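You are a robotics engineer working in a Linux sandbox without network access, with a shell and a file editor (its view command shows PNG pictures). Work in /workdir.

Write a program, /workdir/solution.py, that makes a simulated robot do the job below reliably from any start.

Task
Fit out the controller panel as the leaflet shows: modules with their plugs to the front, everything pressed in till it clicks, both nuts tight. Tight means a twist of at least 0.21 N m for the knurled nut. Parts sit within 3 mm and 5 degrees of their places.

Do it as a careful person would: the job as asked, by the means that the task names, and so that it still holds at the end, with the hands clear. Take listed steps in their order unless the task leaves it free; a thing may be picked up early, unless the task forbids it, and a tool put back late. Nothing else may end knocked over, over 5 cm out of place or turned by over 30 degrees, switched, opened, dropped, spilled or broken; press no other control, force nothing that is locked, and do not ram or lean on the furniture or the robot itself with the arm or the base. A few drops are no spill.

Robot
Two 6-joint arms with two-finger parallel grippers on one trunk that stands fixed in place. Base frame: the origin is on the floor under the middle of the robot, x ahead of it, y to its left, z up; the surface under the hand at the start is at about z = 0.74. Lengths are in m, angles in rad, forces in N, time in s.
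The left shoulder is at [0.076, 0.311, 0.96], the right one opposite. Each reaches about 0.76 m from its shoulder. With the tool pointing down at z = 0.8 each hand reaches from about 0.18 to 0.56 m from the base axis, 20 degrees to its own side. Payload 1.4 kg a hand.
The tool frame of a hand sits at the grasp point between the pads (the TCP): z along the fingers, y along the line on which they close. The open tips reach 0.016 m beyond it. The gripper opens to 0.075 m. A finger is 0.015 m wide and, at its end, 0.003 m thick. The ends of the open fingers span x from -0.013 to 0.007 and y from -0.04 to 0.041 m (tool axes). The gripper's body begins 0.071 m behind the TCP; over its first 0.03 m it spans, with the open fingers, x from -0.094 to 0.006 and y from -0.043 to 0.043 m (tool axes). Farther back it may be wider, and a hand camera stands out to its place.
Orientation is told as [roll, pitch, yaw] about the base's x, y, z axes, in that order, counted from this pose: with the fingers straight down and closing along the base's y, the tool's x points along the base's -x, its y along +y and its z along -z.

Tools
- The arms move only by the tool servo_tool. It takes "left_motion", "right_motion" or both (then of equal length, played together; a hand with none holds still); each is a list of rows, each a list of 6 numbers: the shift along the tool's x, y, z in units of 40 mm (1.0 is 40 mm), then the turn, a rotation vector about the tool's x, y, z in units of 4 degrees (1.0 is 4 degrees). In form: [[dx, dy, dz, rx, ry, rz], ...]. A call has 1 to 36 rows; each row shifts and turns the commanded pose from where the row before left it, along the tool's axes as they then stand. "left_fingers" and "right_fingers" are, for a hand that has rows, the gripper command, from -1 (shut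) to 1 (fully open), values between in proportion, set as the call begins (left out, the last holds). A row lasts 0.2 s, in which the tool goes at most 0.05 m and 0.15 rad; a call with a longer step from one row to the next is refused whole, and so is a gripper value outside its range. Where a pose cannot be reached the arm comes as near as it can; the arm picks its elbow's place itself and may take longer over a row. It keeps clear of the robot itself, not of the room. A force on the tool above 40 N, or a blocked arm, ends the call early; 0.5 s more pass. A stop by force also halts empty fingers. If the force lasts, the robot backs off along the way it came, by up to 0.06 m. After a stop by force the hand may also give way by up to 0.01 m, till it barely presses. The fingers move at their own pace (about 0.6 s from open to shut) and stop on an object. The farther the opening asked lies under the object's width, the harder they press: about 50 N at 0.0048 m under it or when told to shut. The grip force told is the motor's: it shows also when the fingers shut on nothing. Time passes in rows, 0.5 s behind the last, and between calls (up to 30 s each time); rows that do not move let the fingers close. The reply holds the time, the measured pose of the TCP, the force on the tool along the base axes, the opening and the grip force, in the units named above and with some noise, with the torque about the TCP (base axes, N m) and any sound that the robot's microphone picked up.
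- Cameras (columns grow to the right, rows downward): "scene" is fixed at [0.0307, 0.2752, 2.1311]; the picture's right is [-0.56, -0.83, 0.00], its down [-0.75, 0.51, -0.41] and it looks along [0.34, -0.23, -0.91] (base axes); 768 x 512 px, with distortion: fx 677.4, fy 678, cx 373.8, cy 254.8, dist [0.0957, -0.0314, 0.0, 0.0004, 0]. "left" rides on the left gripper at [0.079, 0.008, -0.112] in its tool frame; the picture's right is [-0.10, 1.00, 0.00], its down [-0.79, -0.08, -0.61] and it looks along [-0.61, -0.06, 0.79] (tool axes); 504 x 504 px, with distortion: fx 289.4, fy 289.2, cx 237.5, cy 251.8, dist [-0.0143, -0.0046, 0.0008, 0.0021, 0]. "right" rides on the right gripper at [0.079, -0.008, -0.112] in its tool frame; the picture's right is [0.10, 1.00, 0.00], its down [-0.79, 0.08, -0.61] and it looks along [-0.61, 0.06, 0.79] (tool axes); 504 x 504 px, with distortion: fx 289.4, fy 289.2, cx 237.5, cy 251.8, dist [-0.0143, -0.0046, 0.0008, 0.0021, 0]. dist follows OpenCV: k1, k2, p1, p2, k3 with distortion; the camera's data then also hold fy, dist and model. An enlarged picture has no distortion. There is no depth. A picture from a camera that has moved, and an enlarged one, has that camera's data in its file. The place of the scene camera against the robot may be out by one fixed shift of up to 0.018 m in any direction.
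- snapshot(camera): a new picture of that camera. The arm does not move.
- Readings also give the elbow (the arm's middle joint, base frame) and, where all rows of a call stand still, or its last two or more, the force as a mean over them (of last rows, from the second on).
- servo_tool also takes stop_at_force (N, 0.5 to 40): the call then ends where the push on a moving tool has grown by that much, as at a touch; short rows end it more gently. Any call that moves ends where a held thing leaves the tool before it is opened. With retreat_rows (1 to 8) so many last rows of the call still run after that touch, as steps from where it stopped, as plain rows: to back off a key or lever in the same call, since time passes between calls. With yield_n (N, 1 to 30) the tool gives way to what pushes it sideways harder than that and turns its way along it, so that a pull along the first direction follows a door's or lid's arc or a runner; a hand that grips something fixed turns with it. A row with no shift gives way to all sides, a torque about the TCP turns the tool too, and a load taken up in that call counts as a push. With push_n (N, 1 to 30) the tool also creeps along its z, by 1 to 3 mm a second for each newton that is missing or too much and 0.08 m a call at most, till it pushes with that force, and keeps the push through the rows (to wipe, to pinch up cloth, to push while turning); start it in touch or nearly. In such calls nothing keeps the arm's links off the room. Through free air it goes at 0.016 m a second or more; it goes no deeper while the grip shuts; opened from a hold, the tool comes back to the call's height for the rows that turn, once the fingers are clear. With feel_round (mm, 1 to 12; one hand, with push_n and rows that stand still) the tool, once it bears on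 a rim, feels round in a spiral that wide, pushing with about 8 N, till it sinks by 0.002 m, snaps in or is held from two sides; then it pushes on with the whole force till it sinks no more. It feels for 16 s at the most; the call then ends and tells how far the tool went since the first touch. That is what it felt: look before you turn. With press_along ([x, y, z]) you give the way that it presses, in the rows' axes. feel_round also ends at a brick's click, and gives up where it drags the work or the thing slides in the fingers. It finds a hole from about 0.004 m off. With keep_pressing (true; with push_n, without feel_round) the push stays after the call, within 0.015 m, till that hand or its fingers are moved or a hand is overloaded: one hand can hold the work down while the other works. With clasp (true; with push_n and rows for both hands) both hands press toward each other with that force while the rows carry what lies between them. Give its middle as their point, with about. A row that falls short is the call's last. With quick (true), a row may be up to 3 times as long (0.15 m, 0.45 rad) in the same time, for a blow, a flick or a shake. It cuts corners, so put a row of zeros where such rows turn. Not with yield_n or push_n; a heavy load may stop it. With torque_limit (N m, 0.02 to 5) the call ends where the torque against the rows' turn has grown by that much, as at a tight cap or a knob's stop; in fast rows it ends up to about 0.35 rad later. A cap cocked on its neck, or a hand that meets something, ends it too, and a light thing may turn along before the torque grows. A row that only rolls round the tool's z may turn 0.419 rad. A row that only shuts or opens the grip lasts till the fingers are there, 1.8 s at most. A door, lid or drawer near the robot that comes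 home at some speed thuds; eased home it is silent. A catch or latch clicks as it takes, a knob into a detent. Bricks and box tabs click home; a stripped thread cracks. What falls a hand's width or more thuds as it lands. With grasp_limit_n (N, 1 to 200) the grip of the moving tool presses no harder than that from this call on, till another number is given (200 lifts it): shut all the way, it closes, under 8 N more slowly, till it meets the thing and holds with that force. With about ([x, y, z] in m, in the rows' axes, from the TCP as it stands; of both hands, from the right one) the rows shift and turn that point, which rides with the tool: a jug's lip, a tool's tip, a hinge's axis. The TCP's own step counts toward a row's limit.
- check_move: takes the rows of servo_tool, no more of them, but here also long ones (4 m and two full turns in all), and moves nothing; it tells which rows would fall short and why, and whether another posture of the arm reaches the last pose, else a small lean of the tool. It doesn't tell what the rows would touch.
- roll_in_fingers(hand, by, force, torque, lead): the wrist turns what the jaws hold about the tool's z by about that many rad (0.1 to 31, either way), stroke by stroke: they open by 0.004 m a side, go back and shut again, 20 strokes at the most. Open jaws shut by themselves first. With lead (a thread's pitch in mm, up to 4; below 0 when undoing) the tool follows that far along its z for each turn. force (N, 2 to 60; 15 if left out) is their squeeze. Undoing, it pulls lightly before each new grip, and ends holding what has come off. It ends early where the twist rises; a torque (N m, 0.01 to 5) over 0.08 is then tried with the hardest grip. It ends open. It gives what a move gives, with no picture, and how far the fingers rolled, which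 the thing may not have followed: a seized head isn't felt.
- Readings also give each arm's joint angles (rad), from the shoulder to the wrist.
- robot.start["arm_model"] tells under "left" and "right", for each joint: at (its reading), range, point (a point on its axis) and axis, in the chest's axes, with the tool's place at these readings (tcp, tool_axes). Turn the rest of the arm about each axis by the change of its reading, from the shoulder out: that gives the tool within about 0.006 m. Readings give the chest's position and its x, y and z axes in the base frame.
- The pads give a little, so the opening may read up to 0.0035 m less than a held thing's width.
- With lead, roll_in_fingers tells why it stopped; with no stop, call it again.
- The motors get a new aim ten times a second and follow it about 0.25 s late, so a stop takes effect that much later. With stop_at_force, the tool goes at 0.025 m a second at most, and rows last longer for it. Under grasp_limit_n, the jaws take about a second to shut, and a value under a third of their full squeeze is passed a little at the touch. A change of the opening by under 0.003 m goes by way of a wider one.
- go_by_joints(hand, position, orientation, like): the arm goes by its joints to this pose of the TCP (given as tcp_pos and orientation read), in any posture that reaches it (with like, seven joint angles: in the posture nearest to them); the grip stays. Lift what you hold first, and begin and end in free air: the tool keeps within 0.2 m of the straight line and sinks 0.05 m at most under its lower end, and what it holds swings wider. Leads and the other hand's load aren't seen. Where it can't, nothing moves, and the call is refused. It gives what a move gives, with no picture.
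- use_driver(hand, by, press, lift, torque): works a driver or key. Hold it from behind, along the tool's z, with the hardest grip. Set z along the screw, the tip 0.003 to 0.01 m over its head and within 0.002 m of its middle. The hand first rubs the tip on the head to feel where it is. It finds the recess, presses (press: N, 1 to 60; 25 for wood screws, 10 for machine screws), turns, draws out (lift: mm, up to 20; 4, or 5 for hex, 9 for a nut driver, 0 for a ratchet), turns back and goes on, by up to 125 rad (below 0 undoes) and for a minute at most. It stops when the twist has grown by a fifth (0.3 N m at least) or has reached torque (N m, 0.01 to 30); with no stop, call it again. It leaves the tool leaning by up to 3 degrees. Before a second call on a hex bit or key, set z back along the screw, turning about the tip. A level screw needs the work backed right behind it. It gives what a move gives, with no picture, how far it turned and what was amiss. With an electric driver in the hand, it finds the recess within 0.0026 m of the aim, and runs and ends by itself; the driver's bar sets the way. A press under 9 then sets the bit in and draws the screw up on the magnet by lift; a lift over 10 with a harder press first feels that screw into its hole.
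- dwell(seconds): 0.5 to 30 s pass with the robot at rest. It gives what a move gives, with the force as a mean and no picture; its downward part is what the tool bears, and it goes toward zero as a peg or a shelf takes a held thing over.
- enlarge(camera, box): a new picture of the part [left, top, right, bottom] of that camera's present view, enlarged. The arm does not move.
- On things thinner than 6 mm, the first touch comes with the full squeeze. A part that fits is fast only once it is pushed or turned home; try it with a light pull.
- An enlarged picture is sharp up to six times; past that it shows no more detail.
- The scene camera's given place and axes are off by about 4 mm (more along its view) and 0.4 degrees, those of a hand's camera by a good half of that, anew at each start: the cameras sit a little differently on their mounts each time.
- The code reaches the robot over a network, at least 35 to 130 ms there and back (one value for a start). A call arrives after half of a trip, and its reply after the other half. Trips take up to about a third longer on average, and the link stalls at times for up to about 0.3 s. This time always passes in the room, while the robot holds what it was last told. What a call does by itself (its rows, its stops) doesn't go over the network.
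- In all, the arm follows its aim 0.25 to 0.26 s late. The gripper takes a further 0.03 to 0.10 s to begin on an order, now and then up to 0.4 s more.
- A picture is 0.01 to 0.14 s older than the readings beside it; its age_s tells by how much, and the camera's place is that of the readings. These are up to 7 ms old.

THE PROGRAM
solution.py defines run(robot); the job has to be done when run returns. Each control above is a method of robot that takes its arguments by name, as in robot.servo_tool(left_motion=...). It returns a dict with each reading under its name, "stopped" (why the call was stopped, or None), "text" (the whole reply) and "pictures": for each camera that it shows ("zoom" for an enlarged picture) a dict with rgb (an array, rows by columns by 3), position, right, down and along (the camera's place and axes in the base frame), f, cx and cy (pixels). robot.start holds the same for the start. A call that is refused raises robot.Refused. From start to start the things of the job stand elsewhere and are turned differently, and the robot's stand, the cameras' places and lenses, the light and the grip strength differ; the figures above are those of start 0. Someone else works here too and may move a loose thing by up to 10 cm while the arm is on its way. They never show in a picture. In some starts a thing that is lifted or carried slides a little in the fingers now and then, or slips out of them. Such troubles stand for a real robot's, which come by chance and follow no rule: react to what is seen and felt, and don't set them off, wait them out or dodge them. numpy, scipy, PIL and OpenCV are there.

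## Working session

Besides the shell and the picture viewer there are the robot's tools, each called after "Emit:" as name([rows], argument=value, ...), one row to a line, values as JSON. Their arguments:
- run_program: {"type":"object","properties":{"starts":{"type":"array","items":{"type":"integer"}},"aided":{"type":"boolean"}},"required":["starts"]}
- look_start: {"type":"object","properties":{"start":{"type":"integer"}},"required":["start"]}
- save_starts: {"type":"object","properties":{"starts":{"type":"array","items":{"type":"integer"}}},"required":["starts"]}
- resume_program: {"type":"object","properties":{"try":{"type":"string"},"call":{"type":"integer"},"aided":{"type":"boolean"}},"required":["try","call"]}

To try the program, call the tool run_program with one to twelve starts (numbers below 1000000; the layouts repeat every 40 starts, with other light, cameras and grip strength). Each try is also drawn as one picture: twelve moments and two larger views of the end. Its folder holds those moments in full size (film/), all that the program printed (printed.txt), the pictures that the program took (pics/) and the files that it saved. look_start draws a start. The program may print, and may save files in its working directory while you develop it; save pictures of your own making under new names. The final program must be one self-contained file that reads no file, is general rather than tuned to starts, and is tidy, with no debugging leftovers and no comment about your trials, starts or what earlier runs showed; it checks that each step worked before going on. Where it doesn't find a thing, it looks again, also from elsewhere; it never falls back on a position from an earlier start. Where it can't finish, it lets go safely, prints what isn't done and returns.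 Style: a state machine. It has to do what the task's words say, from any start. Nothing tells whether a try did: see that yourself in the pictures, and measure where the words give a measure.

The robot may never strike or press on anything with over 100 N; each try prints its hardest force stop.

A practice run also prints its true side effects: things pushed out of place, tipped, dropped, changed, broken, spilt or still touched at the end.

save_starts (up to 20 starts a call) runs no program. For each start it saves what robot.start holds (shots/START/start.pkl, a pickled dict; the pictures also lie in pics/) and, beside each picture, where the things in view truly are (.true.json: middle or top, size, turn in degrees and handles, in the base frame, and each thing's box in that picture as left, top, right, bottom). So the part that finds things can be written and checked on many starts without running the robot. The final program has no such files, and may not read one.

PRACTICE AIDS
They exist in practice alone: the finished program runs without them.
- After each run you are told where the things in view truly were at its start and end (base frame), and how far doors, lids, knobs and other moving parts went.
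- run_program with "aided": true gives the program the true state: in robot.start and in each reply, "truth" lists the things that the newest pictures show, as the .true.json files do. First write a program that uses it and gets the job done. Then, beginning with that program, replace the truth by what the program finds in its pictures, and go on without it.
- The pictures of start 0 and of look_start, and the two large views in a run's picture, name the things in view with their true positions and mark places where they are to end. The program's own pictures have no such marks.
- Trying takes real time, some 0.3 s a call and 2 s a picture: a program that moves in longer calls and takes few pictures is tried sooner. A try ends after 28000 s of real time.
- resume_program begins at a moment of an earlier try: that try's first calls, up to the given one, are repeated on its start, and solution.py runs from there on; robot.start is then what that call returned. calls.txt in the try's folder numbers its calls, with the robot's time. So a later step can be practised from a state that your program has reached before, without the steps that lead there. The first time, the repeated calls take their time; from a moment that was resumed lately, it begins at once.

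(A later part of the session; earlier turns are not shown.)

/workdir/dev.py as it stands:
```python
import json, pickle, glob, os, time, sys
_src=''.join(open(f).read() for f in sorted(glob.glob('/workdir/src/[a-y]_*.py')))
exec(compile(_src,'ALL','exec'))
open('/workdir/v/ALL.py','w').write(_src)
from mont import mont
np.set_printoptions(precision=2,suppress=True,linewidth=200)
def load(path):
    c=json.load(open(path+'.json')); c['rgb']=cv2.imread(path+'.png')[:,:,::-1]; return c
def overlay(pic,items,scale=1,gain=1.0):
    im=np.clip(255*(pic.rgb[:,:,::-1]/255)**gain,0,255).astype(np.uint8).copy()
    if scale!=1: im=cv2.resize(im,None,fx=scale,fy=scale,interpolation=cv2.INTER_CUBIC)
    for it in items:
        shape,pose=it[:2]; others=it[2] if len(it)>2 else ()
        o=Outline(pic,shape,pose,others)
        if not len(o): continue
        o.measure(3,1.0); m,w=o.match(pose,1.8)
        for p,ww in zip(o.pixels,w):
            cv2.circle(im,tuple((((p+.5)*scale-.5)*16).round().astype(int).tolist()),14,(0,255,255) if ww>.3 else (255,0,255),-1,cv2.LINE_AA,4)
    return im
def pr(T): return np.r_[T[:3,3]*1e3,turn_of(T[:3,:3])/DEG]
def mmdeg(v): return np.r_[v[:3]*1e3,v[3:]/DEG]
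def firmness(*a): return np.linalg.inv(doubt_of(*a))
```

```bash
cd /workdir; for n in 4 18 19; do echo "#### $n"; sed -n '/== choose steel/,$p' runs/016_start$n/log.txt | grep -v '== \(choose\|carry\|adjust\)' | sed 's/ prior.*//; s/ (right hand).*//' | cut -c1-150 | head -${N:-62}; done
```

```text
#### 4
[36 70s] == plan steel bar
[36 70s]     steel bar NONE
[36 70s]     tug right tool [ -9.6   4.7  14.1 -63.9 111.6 -33.7] pull [-87.  -49.3  -0. ] bar [ 766.9 -219.   740.     0.1    0.4   82.9]
[36 70s] == drag steel bar
[39 75s]    fit#10 steel bar 0.04/95 d [ 2.  -0.4  2.5  0.  -0.3 -0.2]
[39 75s]     bar now [ 766.9 -219.   740.     0.1    0.4   82.9]
[39 75s] == look_around steel bar
[41 80s]    fit#11 panel 0.96/303 d [-0.8 -1.7  0.4  0.1 -0.1  0.1]
[41 80s]    search steel bar 0.69
[41 80s]     steel bar [ 689. -257.  740.   -0.   -0.   81.]
[41 80s] == plan steel bar
[41 80s]     steel bar right lean 55 from 51 to 90 tip [2. 0. 1.] skew 30 seat dz 0 cost 6.6
[41 80s]     tug right tool [ -4.9   0.4  16.8   5.  139.9  -1.8] pull [-94.5  32.8  -0. ] bar [ 689.  -257.4  740.    -0.3   -0.4   81.2]
[41 80s] == drag steel bar
[44 88s]    fit#12 steel bar 0.85/119 d [ 2.1  3.1 -2.4 -0.2  1.  -0.3]
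[46 90s]    fit#13 steel bar 0.98/129 d [-0.5 -3.8  0.1 -0.2  0.1 -0.2]
[48 97s]    >> servo_tool stopped in row 19
[48 97s]     TROUBLE stopped in row 19
[48 97s] == recover steel bar
[51 101s] == plan steel bar
[51 101s]     steel bar right lean 55 from 51 to 90 tip [2. 0. 1.] skew 30 seat dz 0 cost 6.7
[51 101s]     tug right tool [ -4.9   0.4  16.8   5.  139.9  -1.8] pull [-94.5  32.7  -0. ] bar [ 692.1 -257.2  740.     0.1    0.5   80.7]
[51 101s] == drag steel bar
[54 106s]    fit#14 steel bar 0.51/143 d [ 6.4 -7.3  0.7  0.4 -0.6 -2.2]
[54 106s]     bar now [ 692.1 -257.2  740.     0.1    0.5   80.7]
[54 106s] == look_around steel bar
[56 110s]    fit#15 panel 0.97/268 d [-0.   0.7  1.   0.  -0.2  0.1]
[56 110s]    search steel bar 0.84
[56 110s]     steel bar [ 696. -260.  740.   -1.   -0.   74.]
[56 110s] == plan steel bar
[56 110s]     steel bar right lean 45 from 44 to 90 tip [-0.  0.  1.] skew 30 seat dz 0 cost 7.1
[56 110s]     tug right tool [ -4.9   0.4  16.8   5.2 139.9  -1.9] pull [-94.4  32.9  -0. ] bar [ 696.1 -260.3  739.9   -0.6   -0.3   74.1]
[56 110s] == drag steel bar
[59 118s]    fit#16 steel bar 0.97/141 d [ 2.9 -2.5 -1.5  0.3  0.5  0.1]
[61 119s]    fit#17 steel bar 0.94/138 d [ 0.8 -2.6 -0.1  0.   0.2 -0.2]
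[63 126s]    >> servo_tool stopped in row 19
[63 126s]     TROUBLE stopped in row 19
[63 126s] == recover steel bar
[66 130s] == plan steel bar
[66 130s]     steel bar right lean 55 from 44 to 90 tip [2. 0. 1.] skew 30 seat dz 0 cost 7.0
[66 130s] == approach steel bar
[69 136s]    fit#18 steel bar 0.22/164 d [ 9.7 -3.7 10.5 -0.3 -1.9 -0.1]
[69 136s] == look_around steel bar
[71 140s]    fit#19 panel 0.96/260 d [ 0.6 -0.1  0.4 -0.1 -0.1 -0. ]
[71 140s]    search steel bar 0.90
[71 140s]     steel bar [ 660. -294.  743.    1.  -17. -166.]
[71 140s] == plan steel bar
[71 140s]     steel bar right lean 45 from 13 to 90 tip [-27.   0.   1.] skew 0 seat dz 0 cost 8.8
[71 140s] == approach steel bar
[74 146s]    fit#20 steel bar 0.96/148 d [ 3.9 -3.1 -3.   2.   0.   0.1]
[74 146s] == pick steel bar
[76 148s]    fit#21 steel bar 0.97/108 d [-1.   0.3  0.1  0.1 -0.5  0. ]
[81 154s]    fit#22 steel bar 0.96/126 d [-2.2 -0.5 -3.1 -0.   0.2 -0.5]
[81 154s]     opening 20.9 hold vs plan [ 0.9 -0.2  0.7 -0.  -0.2 -0.5]
[81 154s]     steel bar right lean 45 to 90 tip [-28.  -0.   1.] skew 0 seat dz 0 cost 1.2
[81 154s] == hover steel bar
[84 161s]    fit#23 steel bar 0.90/98 d [-0.1  0.1 -0.3 -0.1 -0.2 -0.4]
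[84 161s]    fit#24 panel 0.94/274 d [ 4.5  5.3  2.7  0.6 -0.4 -0.3]
[86 163s]    fit#25 panel 0.94/304 d [ 0.3  1.5  0.2  0.   0.  -0. ]
[86 163s]    fit#26 steel bar 0.93/99 d [-0.1  0.   0.1  0.1 -0.2 -0.3]
[86 163s] == land steel bar
[88 166s]    fit#27 panel 0.98/351 d [-1.8 -1.2 -1.3 -0.3  0.3  0.1]
#### 18
[39 72s] == plan steel bar
[39 72s]     steel bar right lean 55 from 37 to 90 tip [29.  0.  1.] skew 45 seat dz 0 cost 11.3
[39 72s]     tug right tool [ -6.4   0.1  16.3   0.9 135.   -0.4] pull [-100.     1.3   -0. ] bar [ 727.7 -242.9  739.9    0.2    0.5   81.5]
[39 72s] == drag steel bar
[42 78s]    fit#10 steel bar 0.13/142 d [ 6.4  6.7 12.6  1.2 -1.5  0.3]
[42 78s]     bar now [ 727.7 -242.9  739.9    0.2    0.5   81.5]
[42 78s] == look_around steel bar
[44 82s]    fit#11 panel 0.95/285 d [-3.4  0.1  0.4 -0.  -0.   0.3]
[44 82s]    search steel bar 0.85
[44 82s]     steel bar [ 689. -293.  743.    3.  -21. -155.]
[44 82s] == plan steel bar
[44 82s]     steel bar right lean 45 from 39 to 90 tip [27. -0.  1.] skew 15 seat dz 0 cost 7.6
[44 82s] == approach steel bar
[47 88s]    fit#12 steel bar 0.69/103 d [ 2.1  4.1 -5.4 -0.9 -1.3  0.6]
[47 88s] == pick steel bar
[49 90s]    fit#13 steel bar 0.61/184 d [-0.5  1.6  0.8  0.6 -0.1 -0.1]
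[55 98s]    fit#14 steel bar 0.89/156 d [ 2.1  3.  -1.7  0.9 -0.6 -4.4]
[55 98s]     opening 21.5 hold vs plan [-5.2  1.3 -3.1 -0.6  1.1 -4.4]
[55 98s]     steel bar right lean 44 to 95 tip [32.  1.  5.] skew 0 seat dz 0 cost 1.1
[55 98s] == hover steel bar
[56 100s]    >> servo_tool stopped in row 7
[56 100s]     TROUBLE the part slipped out of the fingers
[56 100s] == recover steel bar
[59 104s] == find steel bar
[70 108s]    search steel bar 0.97
[70 108s]     steel bar [ 682. -291.  743.   28.    7.   26.]
[70 108s] == tour steel bar
[70 108s]     steel bar [ 682. -291.  743.   28.    7.   26.]
[70 108s] == plan steel bar
[70 108s]     steel bar right lean 45 from 27 to 90 tip [-27.   0.   1.] skew 0 seat dz 0 cost 6.9
[70 108s] == approach steel bar
[73 118s]    fit#15 steel bar 0.98/87 d [ 0.6 -1.6  2.5  0.2 -0.4 -0.2]
[73 118s] == pick steel bar
[75 120s]    fit#16 steel bar 0.92/142 d [-0.5 -0.2  0.3 -0.  -0.   0. ]
[80 126s]    fit#17 steel bar 0.48/144 d [ 3.9  2.5  2.3 -0.1  0.1  0.6]
[80 126s]    fit#18 steel bar 0.47/162 d [-2.3 -0.8  1.7  0.3 -0.5  0.5]
[80 126s]     opening 21.8 hold vs plan [4.3 0.  3.4 0.  0.  0. ]
[80 126s]     steel bar right lean 45 to 90 tip [-32.   0.  -2.] skew 0 seat dz 0 cost 0.3
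[80 126s] == hover steel bar
[83 132s]    fit#19 steel bar 0.60/55 d [-0.1 -0.5  1.8  1.6  0.1  0. ]
[83 132s]    fit#20 panel 0.91/640 d [ 2.7  0.7  1.9  0.4 -0.1 -0.2]
[85 134s]    fit#21 panel 0.97/700 d [-0.9  1.8  0.1  0.  -0.   0.1]
[85 134s]    fit#22 steel bar 0.62/98 d [-0.  -0.7 -0.3  0.1 -0.2  0.2]
[85 134s] == land steel bar
[87 138s]    fit#23 panel 0.96/646 d [-0.5 -0.4 -0.5  0.   0.1  0.1]
[87 138s]    fit#24 steel bar 0.62/114 d [-0.2 -1.   0.3 -0.1  0.   0.1]
[87 138s]     in place [ 3.1 -1.1 23.   0.3 -0.4  0.1]
[87 138s]     miss [ 3.1 -1.1 -0.9  0.3 -0.4  0.1] F [4.9 1.3 3.3]
[87 138s] == land steel bar
[89 141s]    fit#25 panel 0.96/622 d [-0.9  0.  -0.5 -0.   0.2  0. ]
[89 141s]    fit#26 steel bar 0.59/119 d [-0.1 -0.4  0.2 -0.1  0.3  0.1]
[89 141s]     in place [ 1.2 -1.7 20.9 -0.1 -0.2  0.1]
[89 141s]     miss [ 1.2 -1.7 -3.  -0.1 -0.2  0.1] F [4.9 2.3 2.6]
[89 141s] == push steel bar
[90 144s]     pressed r lean 43 asked 6.0 step [ -0.   -0.  -21.9] got [ 5.4  3.  -7. ] moved [-1.   0.9 -3.8  0.5  0.1  0. ]
[91 144s]    fit#27 panel 0.95/607 d [-1.8  0.8 -2.5 -0.2  0.2  0.1]
[91 144s]    fit#28 steel bar 0.60/122 d [-0.1  0.   0.3  0.   0.3  0.1]
[91 144s]     in place [ 1.1 -1.6 19.7  0.5 -0.2  0. ]
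[92 149s]     pressed r lean 44 asked 7.0 step [ -0.   -0.  -21.9] got [11.7  5.8 -6.2] moved [ 0.   0.3  0.3  0.2 -0.1  0. ]
[93 149s]    fit#29 panel 0.97/615 d [-1.8  0.9 -2.1 -0.2  0.2  0.1]
[93 149s]    fit#30 steel bar 0.60/120 d [-0.1  0.2 -0.1  0.1  0.3  0.1]
[93 149s]     in place [ 1.1 -1.1 19.7  0.8 -0.2  0. ]
#### 19
[43 63s] == plan steel bar
[43 63s]     steel bar right lean 55 from 41 to 90 tip [2. 0. 1.] skew 30 seat dz 0 cost 7.2
[43 63s] == approach steel bar
[46 72s]    fit#12 steel bar 0.81/145 d [ 9.   2.1 -3.1  0.5 -0.2  0.7]
[46 72s] == plan steel bar
[46 72s]     steel bar right lean 50 from 27 to 90 tip [-26.   0.   2.] skew 45 seat dz 0 cost 12.6
[46 72s] == approach steel bar
[49 77s]    fit#13 steel bar 0.95/120 d [ 2.6  1.2 -1.8 -0.4 -0.2 -0.3]
[49 77s] == pick steel bar
[51 78s]    fit#14 steel bar 0.95/189 d [ 1.   0.3  0.4 -0.1  0.1  0. ]
[54 83s]    >> servo_tool stopped in row 4
[54 83s]     TROUBLE stopped in row 4
[54 83s] == recover steel bar
[57 88s] == plan steel bar
[57 88s]     steel bar right lean 45 from 27 to 90 tip [-55.   0.   1.] skew 45 seat dz 0 cost 15.2
[57 88s]     tug right tool [ -6.2  -4.9  15.9  67.8 123.7  28.5] pull [-99.9  -4.4  -0. ] bar [ 717.8 -211.   740.6   -1.2   -2.1   71.7]
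[57 88s] == drag steel bar
[60 94s]    fit#15 steel bar 0.88/148 d [ 7.3 -9.7  4.4  2.5 -0.2 -3.5]
[60 94s]     bar now [ 725.1 -220.7  745.     0.7   -3.7   68.1]
[60 94s] == plan steel bar
[60 94s]     steel bar right lean 45 from 23 to 90 tip [-55.   0.   1.] skew 45 seat dz 0 cost 15.3
[60 94s] == approach steel bar
[63 101s]    fit#16 steel bar 0.77/110 d [ 1.1  5.1  0.5  0.7  0.1 -0.2]
[63 101s] == pick steel bar
[65 103s]    fit#17 steel bar 0.80/184 d [ 1.9 -0.2 -0.4 -0.1 -0.1  0. ]
[69 110s]    >> servo_tool stopped in row 4
[69 110s]     TROUBLE stopped in row 4
[69 110s] == recover steel bar
[72 114s] == plan steel bar
[72 114s]     steel bar right lean 50 from 23 to 90 tip [-26.   0.   2.] skew 45 seat dz 0 cost 15.3
[72 114s] == approach steel bar
[75 118s]    fit#18 steel bar 0.68/136 d [ 3.8 -2.8  2.4  1.3 -0.3 -1.5]
[75 118s] == pick steel bar
[77 120s]    fit#19 steel bar 0.81/209 d [ 1.  -0.9 -0.3  0.   0.4 -0.3]
[81 127s]    >> servo_tool stopped in row 4
[81 127s]     TROUBLE stopped in row 4
[81 127s] == recover steel bar
[84 132s] == plan steel bar
[84 132s]     steel bar right lean 50 from 22 to 90 tip [-26.   0.   2.] skew 45 seat dz 0 cost 16.6
[84 132s] == approach steel bar
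[87 136s]    fit#20 steel bar 0.72/137 d [ 0.2  1.3  1.   0.8  0.1 -0.5]
[87 136s] == pick steel bar
[89 137s]    fit#21 steel bar 0.82/195 d [-1.3  0.9 -1.  -0.6  0.3  0.3]
[92 143s]    >> servo_tool stopped in row 4
[92 143s]     TROUBLE stopped in row 4
[92 143s] == recover steel bar
[95 148s] == plan steel bar
[95 148s]     steel bar right lean 50 from 22 to 90 tip [-26.   0.   2.] skew 45 seat dz 0 cost 17.6
[95 148s] == approach steel bar
[98 151s]    fit#22 steel bar 0.70/136 d [-0.3  4.9  0.7  0.7  0.1 -0.1]
[98 151s] == pick steel bar
[100 153s]    fit#23 steel bar 0.71/184 d [ 0.1  2.2 -1.  -0.2  0.2  0.1]
[104 160s]    >> servo_tool stopped in row 4
[104 160s]     TROUBLE stopped in row 4
[104 160s] == recover steel bar
[107 164s] == plan steel bar
[107 164s]     steel bar right lean 50 from 22 to 90 tip [-26.   0.   2.] skew 45 seat dz 0 cost 18.7
[107 164s] == approach steel bar
[110 168s]    fit#24 steel bar 0.75/143 d [ 1.4 -3.9  1.7 -0.  -0.2 -0.5]
[110 168s] == pick steel bar
[112 170s]    fit#25 steel bar 0.69/184 d [-0.7  0.5 -0.9 -0.3  0.2  0.1]
[116 177s]    >> servo_tool stopped in row 4
```

```bash
cd /workdir; cat show.sh; python ov.py 016_start4 c41 12 13 14 c56 17 c71 21 s.75 n4
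```

```text
show () 
{ 
    grep -v "   search" runs/$1/log.txt | awk -v a=$2 -v b=$3 '{n=substr($1,2)+0} n>=a && n<=b' | grep -v "== land\|== adjust\|== push" | sed 's/  */ /g; s/ prior.*//; s/ the commanded.*//' | cut -c1-${4:-130}
}
```

View /workdir/v/a.png

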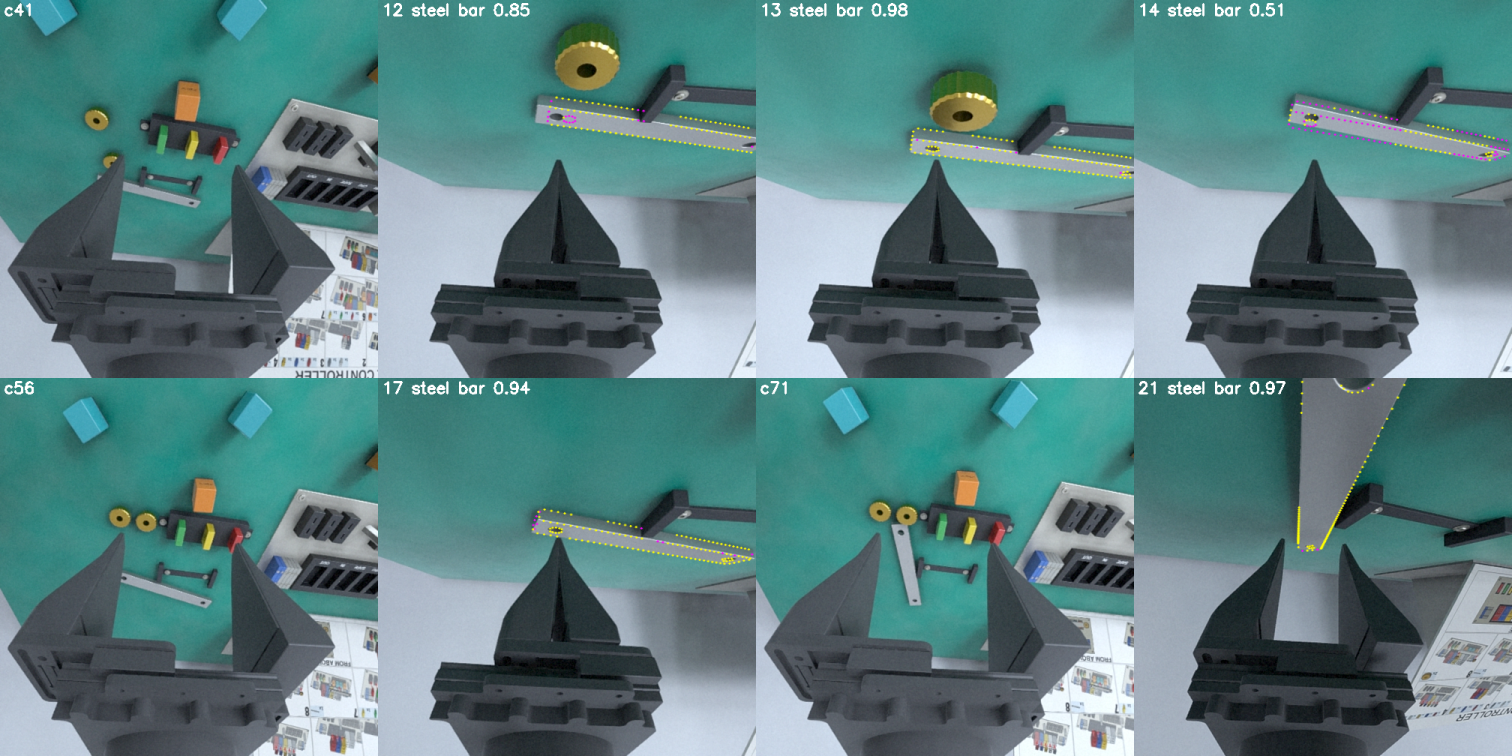

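```bash
cd /workdir; cat an17.py; python an17.py 016_start19 52 55; python an17.py 016_start4 47 49;  python an17.py 016_start4 62 64; python an17.py 016_start4 77 80; python an17.py 016_start18 50 53
```

```text
from an12 import *
np.set_printoptions(precision=0,suppress=True,linewidth=220)
run=sys.argv[1];a,b=map(int,sys.argv[2:4])
for c in calls(run):
    if a<=c['i']<=b:
        ch=c['ch']; print(c['i'],c['s'][0],len(c['seq'])-1,'cmd',c['seq'][-1][:3,3]*1e3,'act',c['after'][:3,3]*1e3,'aim',ch.inverse(c['seq'][-1])*1e3,'aim-q',(ch.inverse(c['seq'][-1])-ch.inverse(c['after']))*1e3,[l[:150] for l in c['r']['text'].split('\n') if not l.startswith(('t:','left_','right_','chest','left j','right j','stops so'))])
print(ch.low,ch.high,round(ch.straight,3))
52 r 5 cmd [ 709. -244.  734.] act [ 713. -245.  747.] aim [  30. 1360.  778.  238. 1269. -307.] aim-q [  4.  16.  12. -14.   8.  -4.] []
53 r 2 cmd [ 661. -250.  672.] act [ 712. -246.  745.] aim [  30. 1422.  815.  338. 1294. -312.] aim-q [  4.  82.  37.  90.  27. -10.] []
54 r 4 cmd [ 661. -250.  672.] act [ 726. -242.  758.] aim [  30. 1422.  815.  338. 1294. -312.] aim-q [  2.  70.  74. 130.  49.   2.] ['stopped in row 4 (right hand): the arm was blocked (hand on something outside); the commanded pose is now the measured one']
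55 r 1 cmd [ 726. -240.  758.] act [ 723. -241.  755.] aim [  29. 1350.  747.  206. 1246. -314.] aim-q [ 1.  0. -6. -6. -1. -2.] []
[-3. -2.  0. -2.  0. -2.] [3. 2. 3. 2. 3. 2.] 0.24
47 r 4 cmd [ 680. -341.  759.] act [ 684. -340.  772.] aim [ -75. 1157. 1056.  202. 1539.   15.] aim-q [-2. 18.  8. -8. -2. -3.] []
48 r 19 cmd [ 492. -294.  699.] act [ 592. -312.  766.] aim [   3.  870. 1805.   97. 1559.   70.] aim-q [ 21.  54.  67. 269. -41.  17.] ['stopped in row 19 (right hand): the arm was blocked (hand on something outside); the commanded pose is now the measured one']
49 r 1 cmd [ 591. -313.  764.] act [ 588. -314.  763.] aim [ -18.  819. 1738. -174. 1604.   52.] aim-q [  1.   1.   4. -24.  -4.   0.] []
[-3. -2.  0. -2.  0. -2.] [3. 2. 3. 2. 3. 2.] 0.24
62 r 3 cmd [ 684. -348.  763.] act [ 684. -343.  772.] aim [ -85. 1160. 1038.  203. 1540.    5.] aim-q [ -6.  19.  -1. -16.   1. -10.] []
63 r 19 cmd [ 493. -296.  700.] act [ 591. -317.  769.] aim [  -7.  868. 1806.   92. 1547.   63.] aim-q [ 23.  60.  71. 248. -40.  17.] ['stopped in row 19 (right hand): the arm was blocked (hand on something outside); the commanded pose is now the measured one']
64 r 1 cmd [ 591. -316.  768.] act [ 589. -317.  768.] aim [ -30.  810. 1734. -157. 1582.   46.] aim-q [  2.   3.   1. -15.  -2.   1.] []
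[-3. -2.  0. -2.  0. -2.] [3. 2. 3. 2. 3. 2.] 0.24
77 r 5 cmd [ 685. -299.  753.] act [ 689. -298.  764.] aim [ -46. 1154. 1135.   59. 1346. -180.] aim-q [-4. 17.  5. -5. -6. -5.] []
78 r 2 cmd [ 636. -300.  693.] act [ 688. -298.  760.] aim [ -46. 1214. 1171.  169. 1365. -185.] aim-q [ -4.  72.  35. 110.   7.  -6.] []
79 r 4 cmd [ 636. -300.  693.] act [ 688. -299.  760.] aim [ -46. 1214. 1171.  169. 1365. -185.] aim-q [ -3.  74.  33. 111.   7.  -4.] []
80 r 6 cmd [ 692. -303.  819.] act [ 683. -299.  796.] aim [ -45. 1035. 1108.  177. 1365. -184.] aim-q [ -3. -31. -10.  -6.   7.  -5.] []
[-3. -2.  0. -2.  0. -2.] [3. 2. 3. 2. 3. 2.] 0.24
50 r 5 cmd [ 642. -303.  741.] act [ 648. -306.  759.] aim [-104. 1129. 1174.  254. 1069. -609.] aim-q [  7.  28.  10. -16.   9.   9.] []
51 r 3 cmd [ 646. -303.  741.] act [ 648. -306.  759.] aim [-104. 1139. 1158.  248. 1069. -609.] aim-q [  8.  36.  -2. -26.  11.  10.] []
52 r 2 cmd [ 600. -305.  690.] act [ 646. -307.  756.] aim [-104. 1197. 1192.  340. 1112. -607.] aim-q [ 7. 91. 35. 57. 43. -2.] []
53 r 4 cmd [ 600. -305.  690.] act [ 645. -308.  754.] aim [-104. 1197. 1192.  340. 1112. -607.] aim-q [  8.  88.  34.  58.  30. -40.] []
[-3. -2.  0. -2.  0. -2.] [3. 2. 3. 2. 3. 2.] 0.24
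```

```bash
cd /workdir; . ./show.sh; show 016_start18 93 200 | head -50; echo; echo "### 10"; show 016_start10 36 120 | grep -v "== choose" | head -48
```

```text
[93 149s] fit#29 panel 0.97/615 d [-1.8 0.9 -2.1 -0.2 0.2 0.1]
[93 149s] fit#30 steel bar 0.60/120 d [-0.1 0.2 -0.1 0.1 0.3 0.1]
[93 149s] in place [ 1.1 -1.1 19.7 0.8 -0.2 0. ]
[93 149s] read [-0.6 -0.1 17.6 0.7 -0.1 0.2]
[95 152s] fit#31 panel 0.97/645 d [-1. -0.5 -0.8 -0.1 0.2 -0. ]
[95 152s] fit#32 steel bar 0.58/114 d [-0.1 0.6 0.1 -0.1 0.2 0.1]
[95 152s] in place [ 1.5 -0.4 22.3 -0.4 -0.6 -0.1]
[95 152s] miss [ 1.5 -0.4 -1.6 -0.4 -0.6 -0.1] F [ 1.1 -0.3 1.6]
[96 156s] pressed r lean 43 asked 6.0 step [0. 0. 0.] got [12.8 5.2 -0. ] moved [-0.6 1.4 -2.6 0.3 0.3 0.3]
[97 156s] fit#33 panel 0.96/631 d [-1.6 0.9 -0.7 -0.1 0.2 0.1]
[97 156s] fit#34 steel bar 0.60/115 d [-0.1 0.1 0. 0.4 0. 0.1]
[97 156s] in place [ 1.3 -0.2 20.1 0.3 -0.4 0.1]
[98 160s] pressed r lean 43 asked 7.0 step [ -0. -0. -21.9] got [12.2 5.7 -6.1] moved [-0.6 0.7 -1.9 0.6 -0.3 -0.1]
[99 160s] fit#35 panel 0.97/623 d [-2. 1.3 -2. -0.1 0.2 0.1]
[99 160s] fit#36 steel bar 0.61/121 d [-0.1 -0.1 -0.1 -0.1 0.2 0.1]
[99 160s] in place [ 1.2 0. 19.7 0.8 -0.5 -0.1]
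[99 160s] read [-0.7 1.4 17.7 0.7 -0.3 0.1]
[101 164s] fit#37 panel 0.97/684 d [-1.6 0.7 -1.4 -0.1 0.2 0.1]
[101 164s] fit#38 steel bar 0.59/107 d [-0.2 0.8 0.1 -0.5 -0.2 0.3]
[101 164s] in place [ 0.5 1.3 26.7 -0. -0.2 -0.1]
[101 164s] miss [ 0.5 1.3 2.8 -0. -0.2 -0.1] F [-4.9 -3.7 3.1]
[102 167s] pressed r lean 44 asked 6.0 step [0. 0. 0.] got [11.8 5. -0.4] moved [ 0. -0.6 -5.6 -0.3 -0.2 0.5]
[103 167s] fit#39 panel 0.95/649 d [-2.4 1.6 -0.1 -0. 0.2 0.2]
[103 167s] fit#40 steel bar 0.57/116 d [-0.2 -0.8 -0.5 0.5 0.2 0.3]
[103 167s] in place [ 1.1 -1. 19.5 0.1 -0. 0.2]
[104 172s] pressed r lean 43 asked 7.0 step [ -0. -0. -21.9] got [14.1 6.9 -5.7] moved [-0.6 1.5 -2.6 0.9 -0.2 -0.1]
[105 172s] fit#41 panel 0.95/622 d [-3. 2.7 -2.2 -0.2 0.2 0.4]
[105 172s] fit#42 steel bar 0.60/120 d [-0.1 -0.6 0.2 -0.2 0.3 0.2]
[105 172s] in place [ 1.2 -1. 19.6 1. -0.1 -0.1]
[105 172s] read [-1.7 1.7 17.4 0.8 0. 0.3]
[107 176s] fit#43 panel 0.96/686 d [-2.3 0.9 -1.1 -0.1 0.2 0.3]
[107 176s] fit#44 steel bar 0.58/107 d [-0.1 -0.1 0.3 -0.2 0. 0.2]
[107 176s] in place [ 0.5 0.4 27. 0.5 -0.1 -0.1]
[107 176s] miss [ 0.5 0.4 3.1 0.5 -0.1 -0.1] F [6.1 1.7 3.2]
[108 180s] pressed r lean 44 asked 6.0 step [0. 0. 0.] got [20.5 9.1 1. ] moved [ 0.3 -0.8 -6. -0.4 -0.1 0.1]
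[109 180s] fit#45 panel 0.97/637 d [-2.9 2.2 -0.3 -0. 0.2 0.3]
[109 180s] fit#46 steel bar 0.61/119 d [-0. -0.7 -0.8 0.9 0. 0.2]
[109 180s] in place [ 1.4 -2.2 19.8 1. -0.2 0. ]
[110 184s] pressed r lean 44 asked 7.0 step [ -0. -0. -21.9] got [26.9 12.8 -4.1] moved [-0.8 0.8 -2.5 0.8 -0.3 -0.1]
[111 184s] fit#47 panel 0.97/599 d [-3.6 2.7 -2.2 -0.1 0.3 0.4]
[111 184s] fit#48 steel bar 0.59/122 d [-0.1 -1.3 -0.1 -0.4 0.2 0.2]
[111 184s] in place [ 1.3 -3.2 19.3 1.4 -0.3 -0. ]
[111 184s] read [-2.2 -0.5 17.1 1.3 -0.1 0.3]
[113 189s] fit#49 panel 0.98/609 d [-2.5 1.4 -1.1 -0.1 0.2 0.1]
[113 189s] fit#50 steel bar 0.58/120 d [-0.2 0.4 0.9 -0.5 0.1 0.1]
[113 189s] in place [ 1.5 -3.3 21.1 0. -0.2 -0. ]
[113 189s] miss [ 1.5 -3.3 -2.8 0. -0.2 -0. ] F [-7.6 -3.7 1.2]
[114 192s] pressed r lean 43 asked 6.0 step [ -0. -0. -21.9] got [17.3 8.5 -5.3] moved [-1. 1.4 -3. 0.8 -0.1 0.1]
[115 192s] fit#51 panel 0.95/614 d [-3.5 2.5 -2.5 -0.3 0.3 0.3]
[115 192s] fit#52 steel bar 0.57/121 d [-0.1 -0.2 0.1 -0.1 0.3 0.1]

### 10
[36 56s] == look_around steel bar
[38 61s] fit#10 panel 0.94/306 d [-2.2 -2.3 -1.5 -0.2 0. 0.3]
[38 61s] steel bar [ 700. -252. 742. 8. -20. -126.]
[38 61s] == plan steel bar
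[38 61s] steel bar right lean 55 from 53 to 90 tip [-2. 0. 1.] skew 0 seat dz 0 cost 5.2
[38 61s] == approach steel bar
[41 69s] fit#11 steel bar 0.45/98 d [ -9.8 1.5 -11.2 -0.2 -0. 1. ]
[41 69s] == look_around steel bar
[43 74s] fit#12 panel 0.95/277 d [-0. -0.1 -0.3 -0.1 -0.1 0.1]
[43 74s] steel bar [ 698. -253. 743. 8. 4. 53.]
[43 74s] == plan steel bar
[43 74s] steel bar right lean 55 from 53 to 90 tip [2. 0. 1.] skew 0 seat dz 0 cost 5.1
[43 74s] == approach steel bar
[46 83s] fit#13 steel bar 0.33/86 d [17.6 -1.9 12.8 -0.4 0. 0.3]
[46 83s] == look_around steel bar
[48 88s] fit#14 panel 0.94/282 d [ 0.5 0.1 0.3 0. -0. -0.1]
[48 88s] steel bar [ 700. -252. 742. 6. 5. 52.]
[48 88s] == plan steel bar
[48 88s] steel bar right lean 45 from 37 to 90 tip [-0. 0. 1.] skew 15 seat dz 0 cost 5.6
[48 88s] == approach steel bar
[51 96s] fit#15 steel bar 0.75/115 d [ 11.3 -4.6 -19.5 0.1 -2.5 1.1]
[51 96s] == plan steel bar
[51 96s] steel bar right lean 45 from 23 to 90 tip [-0. 0. 1.] skew 30 seat dz 0 cost 7.9
[51 96s] == approach steel bar
[54 102s] fit#16 steel bar 0.61/162 d [-1.9 0. 7.9 -0.7 -0. -0.3]
[54 102s] == pick steel bar
[56 103s] fit#17 steel bar 0.42/207 d [ 0.8 -0.9 1.3 0.1 -0.1 0.2]
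[56 103s] == look_around steel bar
[58 108s] fit#18 panel 0.96/261 d [ 3.1 1.3 2.5 0.2 -0.4 -0. ]
[58 108s] steel bar [ 700. -252. 742. 9. 6. 52.]
[58 108s] == plan steel bar
[58 108s] steel bar right lean 55 from 52 to 90 tip [2. 0. 1.] skew 0 seat dz 0 cost 6.0
[58 108s] == approach steel bar
[61 116s] fit#19 steel bar 0.41/78 d [-8.5 3.1 -2.8 0.5 -0.2 1.5]
[61 116s] == look_around steel bar
[63 121s] fit#20 panel 0.95/282 d [-0. -0.1 -0.3 0. 0. -0. ]
[63 121s] steel bar [ 703. -251. 744. 29. -52. -117.]
[63 121s] == plan steel bar
[63 121s] steel bar NONE
[63 121s] tug right tool [ -4.9 0. 16.8 0.1 140. -0. ] pull [-70.8 -70.6 -0. ] bar [ 703.4 -250.8 744.5 29.1 -52.5 -116.7]
[63 121s] == drag steel bar
[66 129s] fit#21 steel bar 0.79/87 d [ 0. -5.3 3.9 -1.2 -0.4 -0.9]
[68 131s] fit#22 steel bar 0.77/84 d [-1.1 -0.4 0.3 -0.1 -0.1 0. ]
[73 140s] fit#23 steel bar 0.23/45 d [ 3.6 19.9 0.4 -0.1 0.1 -16.5]
[73 140s] bar now [ 636.8 -331. 751. 44.9 -98.1 -98.1]
[73 140s] == look_around steel bar
[75 144s] fit#24 panel 0.95/195 d [-2. -0. -2.7 -0.1 0.3 0. ]
[75 144s] steel bar [ 683. -276. 743. 13. 6. 43.]
```

```bash
cd /workdir; python ov.py 016_start10 c38 11 13 15 17 19 22 c75 s.5 n4; cp v/a.png v/b.png; python ov.py 016_start18 c44 13 14 c70 16 18 19 30 s.5 n4;  python -c "
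import cv2,numpy as np
a,b=cv2.imread('v/b.png'),cv2.imread('v/a.png'); w=min(a.shape[1],b.shape[1]); cv2.imwrite('v/a.png',np.vstack([a[:,:w],b[:,:w]]))"; . ./show.sh; show 016_start18 116 200 | tail -22;  echo '### 12';  show 016_start12 36 75 | grep -v "== choose" | head -40
```

```text
[140 236s] miss [ 1.6 1.3 1.7 -0. -0.4 0.1] F [-8.9 -4.3 -0.6]
[142 240s] fit#75 panel 0.98/660 d [-0.8 0.3 -0.8 -0.1 -0. 0.1]
[142 240s] fit#76 steel bar 0.61/113 d [-0.3 -1. 1.5 -0.6 0.2 -0.1]
[142 240s] in place [-0.8 -1.5 28.7 -0.7 0.5 -0.1]
[142 240s] miss [-0.8 -1.5 4.8 -0.7 0.5 -0.1] F [5.3 2.5 1.8]
[143 243s] pressed r lean 42 asked 6.0 step [0. 0. 0.] got [39.5 18.6 2.6] moved [ 1.4 -0.2 -1.5 -0.2 -0.2 -0.2]
[144 243s] fit#77 panel 0.98/661 d [-1. 0. -0.1 -0.1 0. 0.1]
[144 243s] fit#78 steel bar 0.60/120 d [-0.4 -1.6 -0.2 0.2 0.6 -0.1]
[144 243s] in place [ 0.8 -3. 26.3 -0.7 0.6 -0.4]
[145 247s] pressed r lean 42 asked 7.0 step [0. 0. 0.] got [36.5 17.8 4.8] moved [ 5.5 -6. -15.5 -2.5 -1.6 -0.2]
[146 247s] fit#79 panel 0.95/497 d [-2.8 2.6 0.9 -0. 0.1 0.2]
[146 247s] fit#80 steel bar 0.61/109 d [-0.5 0.6 -0.4 1.6 0.8 -0.7]
[146 247s] in place [ 8.7 -11.3 9. -1.6 -0.9 -1.3]
[146 247s] read [ 6. -8.6 9.9 -1.6 -0.8 -1.1]
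[146 247s] == let_go steel bar
[149 251s] == check steel bar
[150 251s] fit#81 panel 0.96/548 d [-1.6 1.5 -0.1 -0.2 0. 0.2]
[150 251s] fit#82 steel bar 0.58/140 d [-0.9 -1. -5. 2.4 -0.5 -0.3]
[150 251s] off seat [-0.9 -1. -5. 2.4 -0.5 -0.3]
[150 251s] == fitted steel bar
[150 251s] == choose steel bar
[150 251s] == finish steel bar
### 12
[36 76s] fit#10 steel bar 0.96/135 d [-4.3 -1.5 7.4 -1.5 4. -1.3]
[36 76s] opening 21.4 hold vs plan [-1.9 -0.5 8.8 0.2 4.3 -1.2]
[36 76s] == carry steel bar
[36 76s] steel bar NONE
[36 76s] == set_down steel bar
[38 83s] TROUBLE the arm was held up
[38 83s] == recover steel bar
[41 88s] == carry steel bar
[41 88s] steel bar NONE
[41 88s] == set_down steel bar
[43 92s] TROUBLE the arm was held up
[43 92s] == recover steel bar
[46 97s] == carry steel bar
[46 97s] steel bar NONE
[46 97s] == set_down steel bar
[48 101s] TROUBLE the arm was held up
[48 101s] == recover steel bar
[51 106s] == carry steel bar
[51 106s] steel bar NONE
[51 106s] == set_down steel bar
[53 110s] TROUBLE the arm was held up
[53 110s] == recover steel bar
[56 115s] == carry steel bar
[56 115s] steel bar NONE
[56 115s] == set_down steel bar
[58 119s] TROUBLE the arm was held up
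[58 119s] == recover steel bar
[61 124s] == carry steel bar
[61 124s] steel bar NONE
[61 124s] == set_down steel bar
[63 128s] TROUBLE the arm was held up
[63 128s] == recover steel bar
[66 133s] == carry steel bar
[66 133s] steel bar NONE
[66 133s] == set_down steel bar
[68 137s] TROUBLE the arm was held up
[68 137s] == recover steel bar
[71 142s] == carry steel bar
[71 142s] steel bar NONE
[71 142s] == set_down steel bar
```

View /workdir/v/a.png

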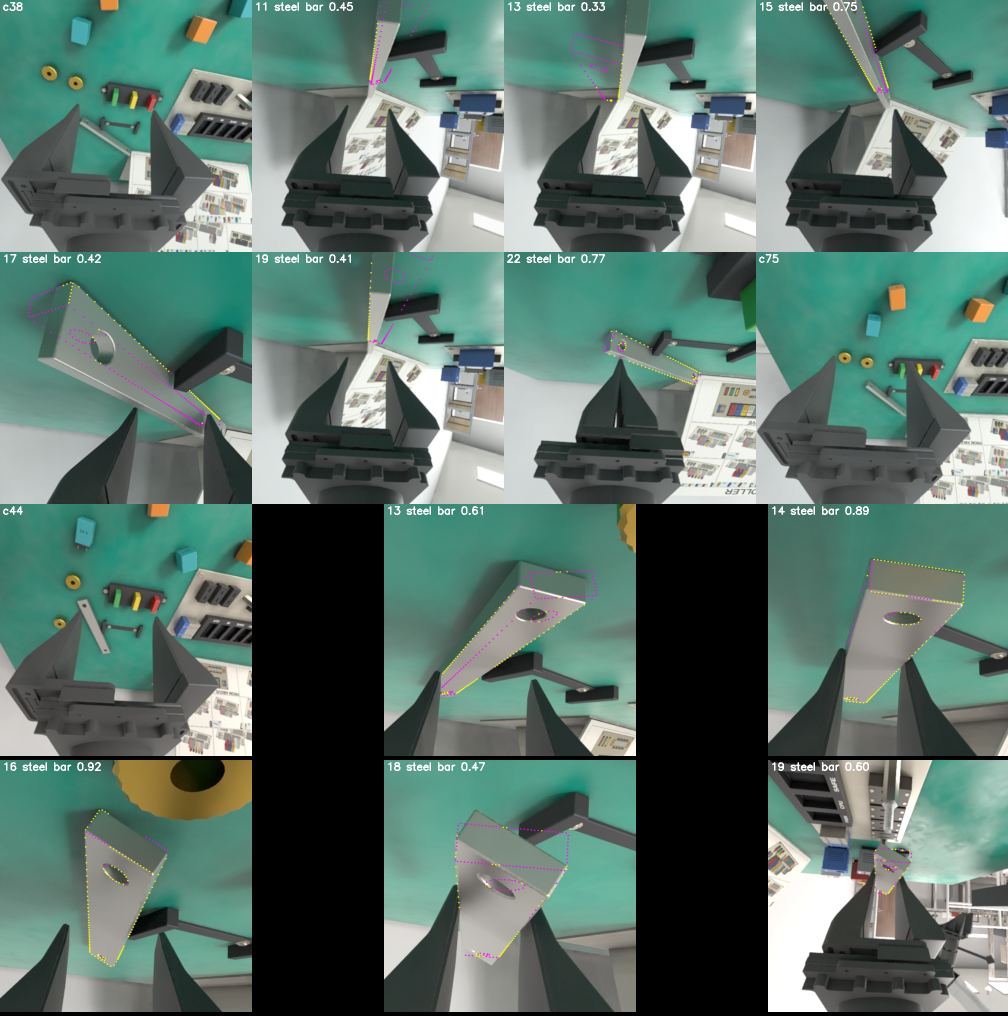

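```bash
cd /workdir; . ./show.sh; show 016_start12 26 40 | grep -v "== choose" | head -24; python an17.py 016_start12 37 39; cat an24.py | head -30; python an24.py 2>&1 | tail -50 | cut -c1-150
```

```text
[26 62s] fit#7 panel 0.96/700 d [ 0.2 2.9 0.5 0.5 -0.1 0. ]
[26 62s] == tour 
[26 62s] white module None | grey plug None | yellow plug None | blue plug None
[26 62s] == inspect 
[26 62s] == plan steel bar
[26 62s] steel bar right lean 35 from 24 to -0 tip [-29. 0. 2.] skew 45 stand [360. 0. 740. 0. 0. 0.] cost 17.6
[26 62s] == approach steel bar
[29 68s] fit#8 steel bar 0.84/125 d [ 4.1 -1.9 -1.3 -0.5 -0.3 0. ]
[29 68s] == pick steel bar
[31 70s] fit#9 steel bar 0.85/187 d [ 1.5 0.2 0.7 -0. 0.3 -0.1]
[36 76s] fit#10 steel bar 0.96/135 d [-4.3 -1.5 7.4 -1.5 4. -1.3]
[36 76s] opening 21.4 hold vs plan [-1.9 -0.5 8.8 0.2 4.3 -1.2]
[36 76s] == carry steel bar
[36 76s] steel bar NONE
[36 76s] == set_down steel bar
[38 83s] TROUBLE the arm was held up
[38 83s] == recover steel bar
37 r 13 cmd [ 671. -181.  881.] act [ 668. -181.  880.] aim [   76.  1128.   638.   794.   904. -1079.] aim-q [ -4.   6.  -9.  -9. -14.  -5.] []
38 r 12 cmd [ 586. -182.  708.] act [ 623. -181.  757.] aim [  101.  1503.   453.  1086.   957. -1085.] aim-q [14. 65. 41. 49. 33. -3.] []
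39 r 2 cmd [ 630. -179.  767.] act [ 626. -182.  757.] aim [   89.  1425.   406.  1022.   920. -1081.] aim-q [  3. -29.  23. -20.  -1.   2.] []
[-3. -2.  0. -2.  0. -2.] [3. 2. 3. 2. 3. 2.] 0.241
import re,glob
for f in sorted(glob.glob('runs/01[0-9]_start*/log.txt')):
    L=open(f).read().split('\n'); out=[]; cur=None
    for i,l in enumerate(L):
        if '== plan steel bar' in l:
            m=re.search(r'(\w)\w+ lean (\d+) from (\S+) to \S+ tip \[\s*(\S+)\s+\S+\s+(\S+)\] skew (\d+) (\w+)',L[i+1]); cur=f'{m[1]}{m[2]}@{m[3]} a{m[4]} z{m[5]} sk{m[6]} {m[7]}' if m else 'NONE'
            if not m: out.append('NONE')
        if '== pick steel bar' in l:
            j=next((j for j in range(i+1,len(L)) if '== ' in L[j]),None)
            if j is None: continue
            nx=L[j].split('== ')[1].split()[0]; h=[x for x in L[i:j] if 'hold vs' in x]
            out.append(f"[{cur} -> {nx} {re.sub(r'  *',' ',h[0].split('plan')[1]) if h else ''}]")
        if '== fitted steel bar' in l: out.append('OK')
    if out: print(f.split('/')[1],' '.join(out)[:420])
010_start10 NONE NONE NONE NONE NONE NONE NONE NONE
010_start2 [r50@63 a1. z2. sk30 seat -> carry  [-1.4 -1.4 1. 0.3 1.7 1.1]] OK
010_start6 [r50@60 a1. z2. sk30 seat -> carry  [ 5.8 0.1 1.9 -0.3 -0.7 0.1]] OK
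010_start7 [r55@62 a2. z1. sk30 seat -> carry  [ 1.4 0.2 6.5 1.6 0.8 -0.4]] OK
011_start1 [r45@53 a-55. z1. sk0 seat -> carry  [-4.2 0.3 1.7 -0.5 7.3 0. ]] OK
011_start10 [r55@47 a2. z1. sk45 seat -> look_around ] [r55@52 a-2. z1. sk30 seat -> recover ] [r50@43 a1. z-2. sk15 seat -> carry  [ 5.7 -0.1 -3.3 0.
011_start12 [r45@39 a-54. z-2. sk30 seat -> look_around ] [r45@26 a27. z1. sk15 seat -> carry  [-6.2 -0.3 0.1 -1. -4.6 -0.4]] OK
011_start17 [r50@45 a1. z2. sk30 seat -> look_around ] [r55@45 a2. z1. sk15 seat -> carry  [ 0.2 -0.2 -0.6 -0.6 0.8 0.6]] OK
011_start18 [r55@38 a2. z1. sk45 seat -> look_around ] [r55@45 a2. z1. sk30 seat -> carry  [ 5. -0.2 -2.3 -1.1 -0.2 2.2]] OK
011_start6 [r50@45 a1. z-2. sk45 seat -> carry  [ 2. 0.5 3. -0.6 -1. -0.2]] OK
011_start7 [r55@62 a2. z1. sk30 seat -> carry  [ 9.2 -0.5 2. -0.1 1.1 0.9]] OK
013_start0 [r55@62 a3. z-2. sk30 seat -> carry  [ 2.7 0.5 4.9 0.2 -1.4 -0.4]] OK
013_start11 [r55@59 a3. z-2. sk30 seat -> carry  [ 2.6 0.1 7.6 0.6 -1.2 0.1]] [r55@74 a2. z1. sk15 seat -> carry  [ 2.9 0.1 -0.2 -0.2 0.4 1.5]] OK
013_start13 [r55@63 a3. z-2. sk30 seat -> look_around ] [r50@52 a1. z2. sk0 seat -> carry  [1.4 0. 1.7 0. 0. 0. ]] [r50@40 a1. z2. sk15 seat -> look_a
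013_start14 [r55@55 a2. z1. sk30 seat -> carry  [ 0.2 -0. 2.8 0.3 1.8 0.4]] OK
013_start2 [r55@63 a2. z1. sk30 seat -> carry  [0.5 0.1 2.4 0.5 1. 0.1]] OK
013_start3 [r45@-35 a-0. z-2. sk45 seat -> carry  [-1. -0. 6.3 -0.3 0.1 0.8]] OK
013_start5 [r50@63 a3. z-5. sk30 seat -> carry  [ 0.5 -0.1 4. -0.8 0.1 0.7]] [r55@-42 a-30. z-2. sk45 seat -> look_around ] NONE NONE NONE
013_start7 [r55@60 a-2. z1. sk30 seat -> carry  [-1.5 0.3 6.7 1.9 -1.8 -0.2]] OK
013_start8 [r55@53 a-2. z1. sk30 seat -> carry  [ 0.9 0.4 2.5 -0.5 -2.2 1.4]] OK
013_start9 [r55@56 a3. z-2. sk30 seat -> look_around ] [r55@49 a29. z1. sk0 seat -> carry  [ 2.8 -0.3 10.4 -2.6 0.2 -0.5]] [r50@39 a1. z2. sk15 seat -
014_start10 [r55@48 a2. z1. sk45 seat -> look_around ] [r55@49 a2. z1. sk45 seat -> plan ] [r50@-39 a-1. z2. sk45 seat -> plan ] [r50@-40 a-1. z2. sk4
014_start12 [r50@54 a1. z2. sk15 seat -> carry  [1.7 0. 3.7 0. 0. 0. ]] OK
014_start5 [r55@63 a4. z-5. sk30 seat -> carry  [-0.6 0.1 4.6 -0.3 -0.3 -0.1]] OK
014_start7 [r50@47 a3. z-5. sk45 seat -> carry  [-2. 0. 0. 0. 0. 0.]] OK
016_start1 [r55@38 a-25. z-2. sk15 seat -> carry  [-0.1 -0.2 4.1 -0.3 1.9 -0.6]] OK
016_start10 [r55@47 a2. z1. sk45 seat -> look_around ] [r45@23 a-0. z1. sk30 seat -> look_around ] NONE [r45@29 a-0. z1. sk15 seat -> look_around ] [r
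016_start11 [r55@59 a3. z-2. sk30 seat -> carry  [ 1.8 0. 7.1 -0.9 0.1 0.2]] OK
016_start12 [r35@24 a-29. z2. sk45 stand -> carry  [-1.9 -0.5 8.8 0.2 4.3 -1.2]]
016_start17 [r50@30 a1. z2. sk45 seat -> plan ] [r45@41 a-0. z1. sk0 seat -> carry  [-1.1 0.2 0. 0.2 0.8 -0. ]] OK
016_start18 [r45@39 a27. z1. sk15 seat -> carry  [-5.2 1.3 -3.1 -0.6 1.1 -4.4]] [r45@27 a-27. z1. sk0 seat -> carry  [4.3 0. 3.4 0. 0. 0. ]] OK
016_start19 [r55@41 a-2. z1. sk45 seat -> look_around ] [r50@27 a-26. z2. sk45 seat -> recover ] [r45@23 a-55. z1. sk45 seat -> recover ] [r50@23 a-26
016_start4 NONE NONE [r45@13 a-27. z1. sk0 seat -> carry  [ 0.9 -0.2 0.7 -0. -0.2 -0.5]] OK
```

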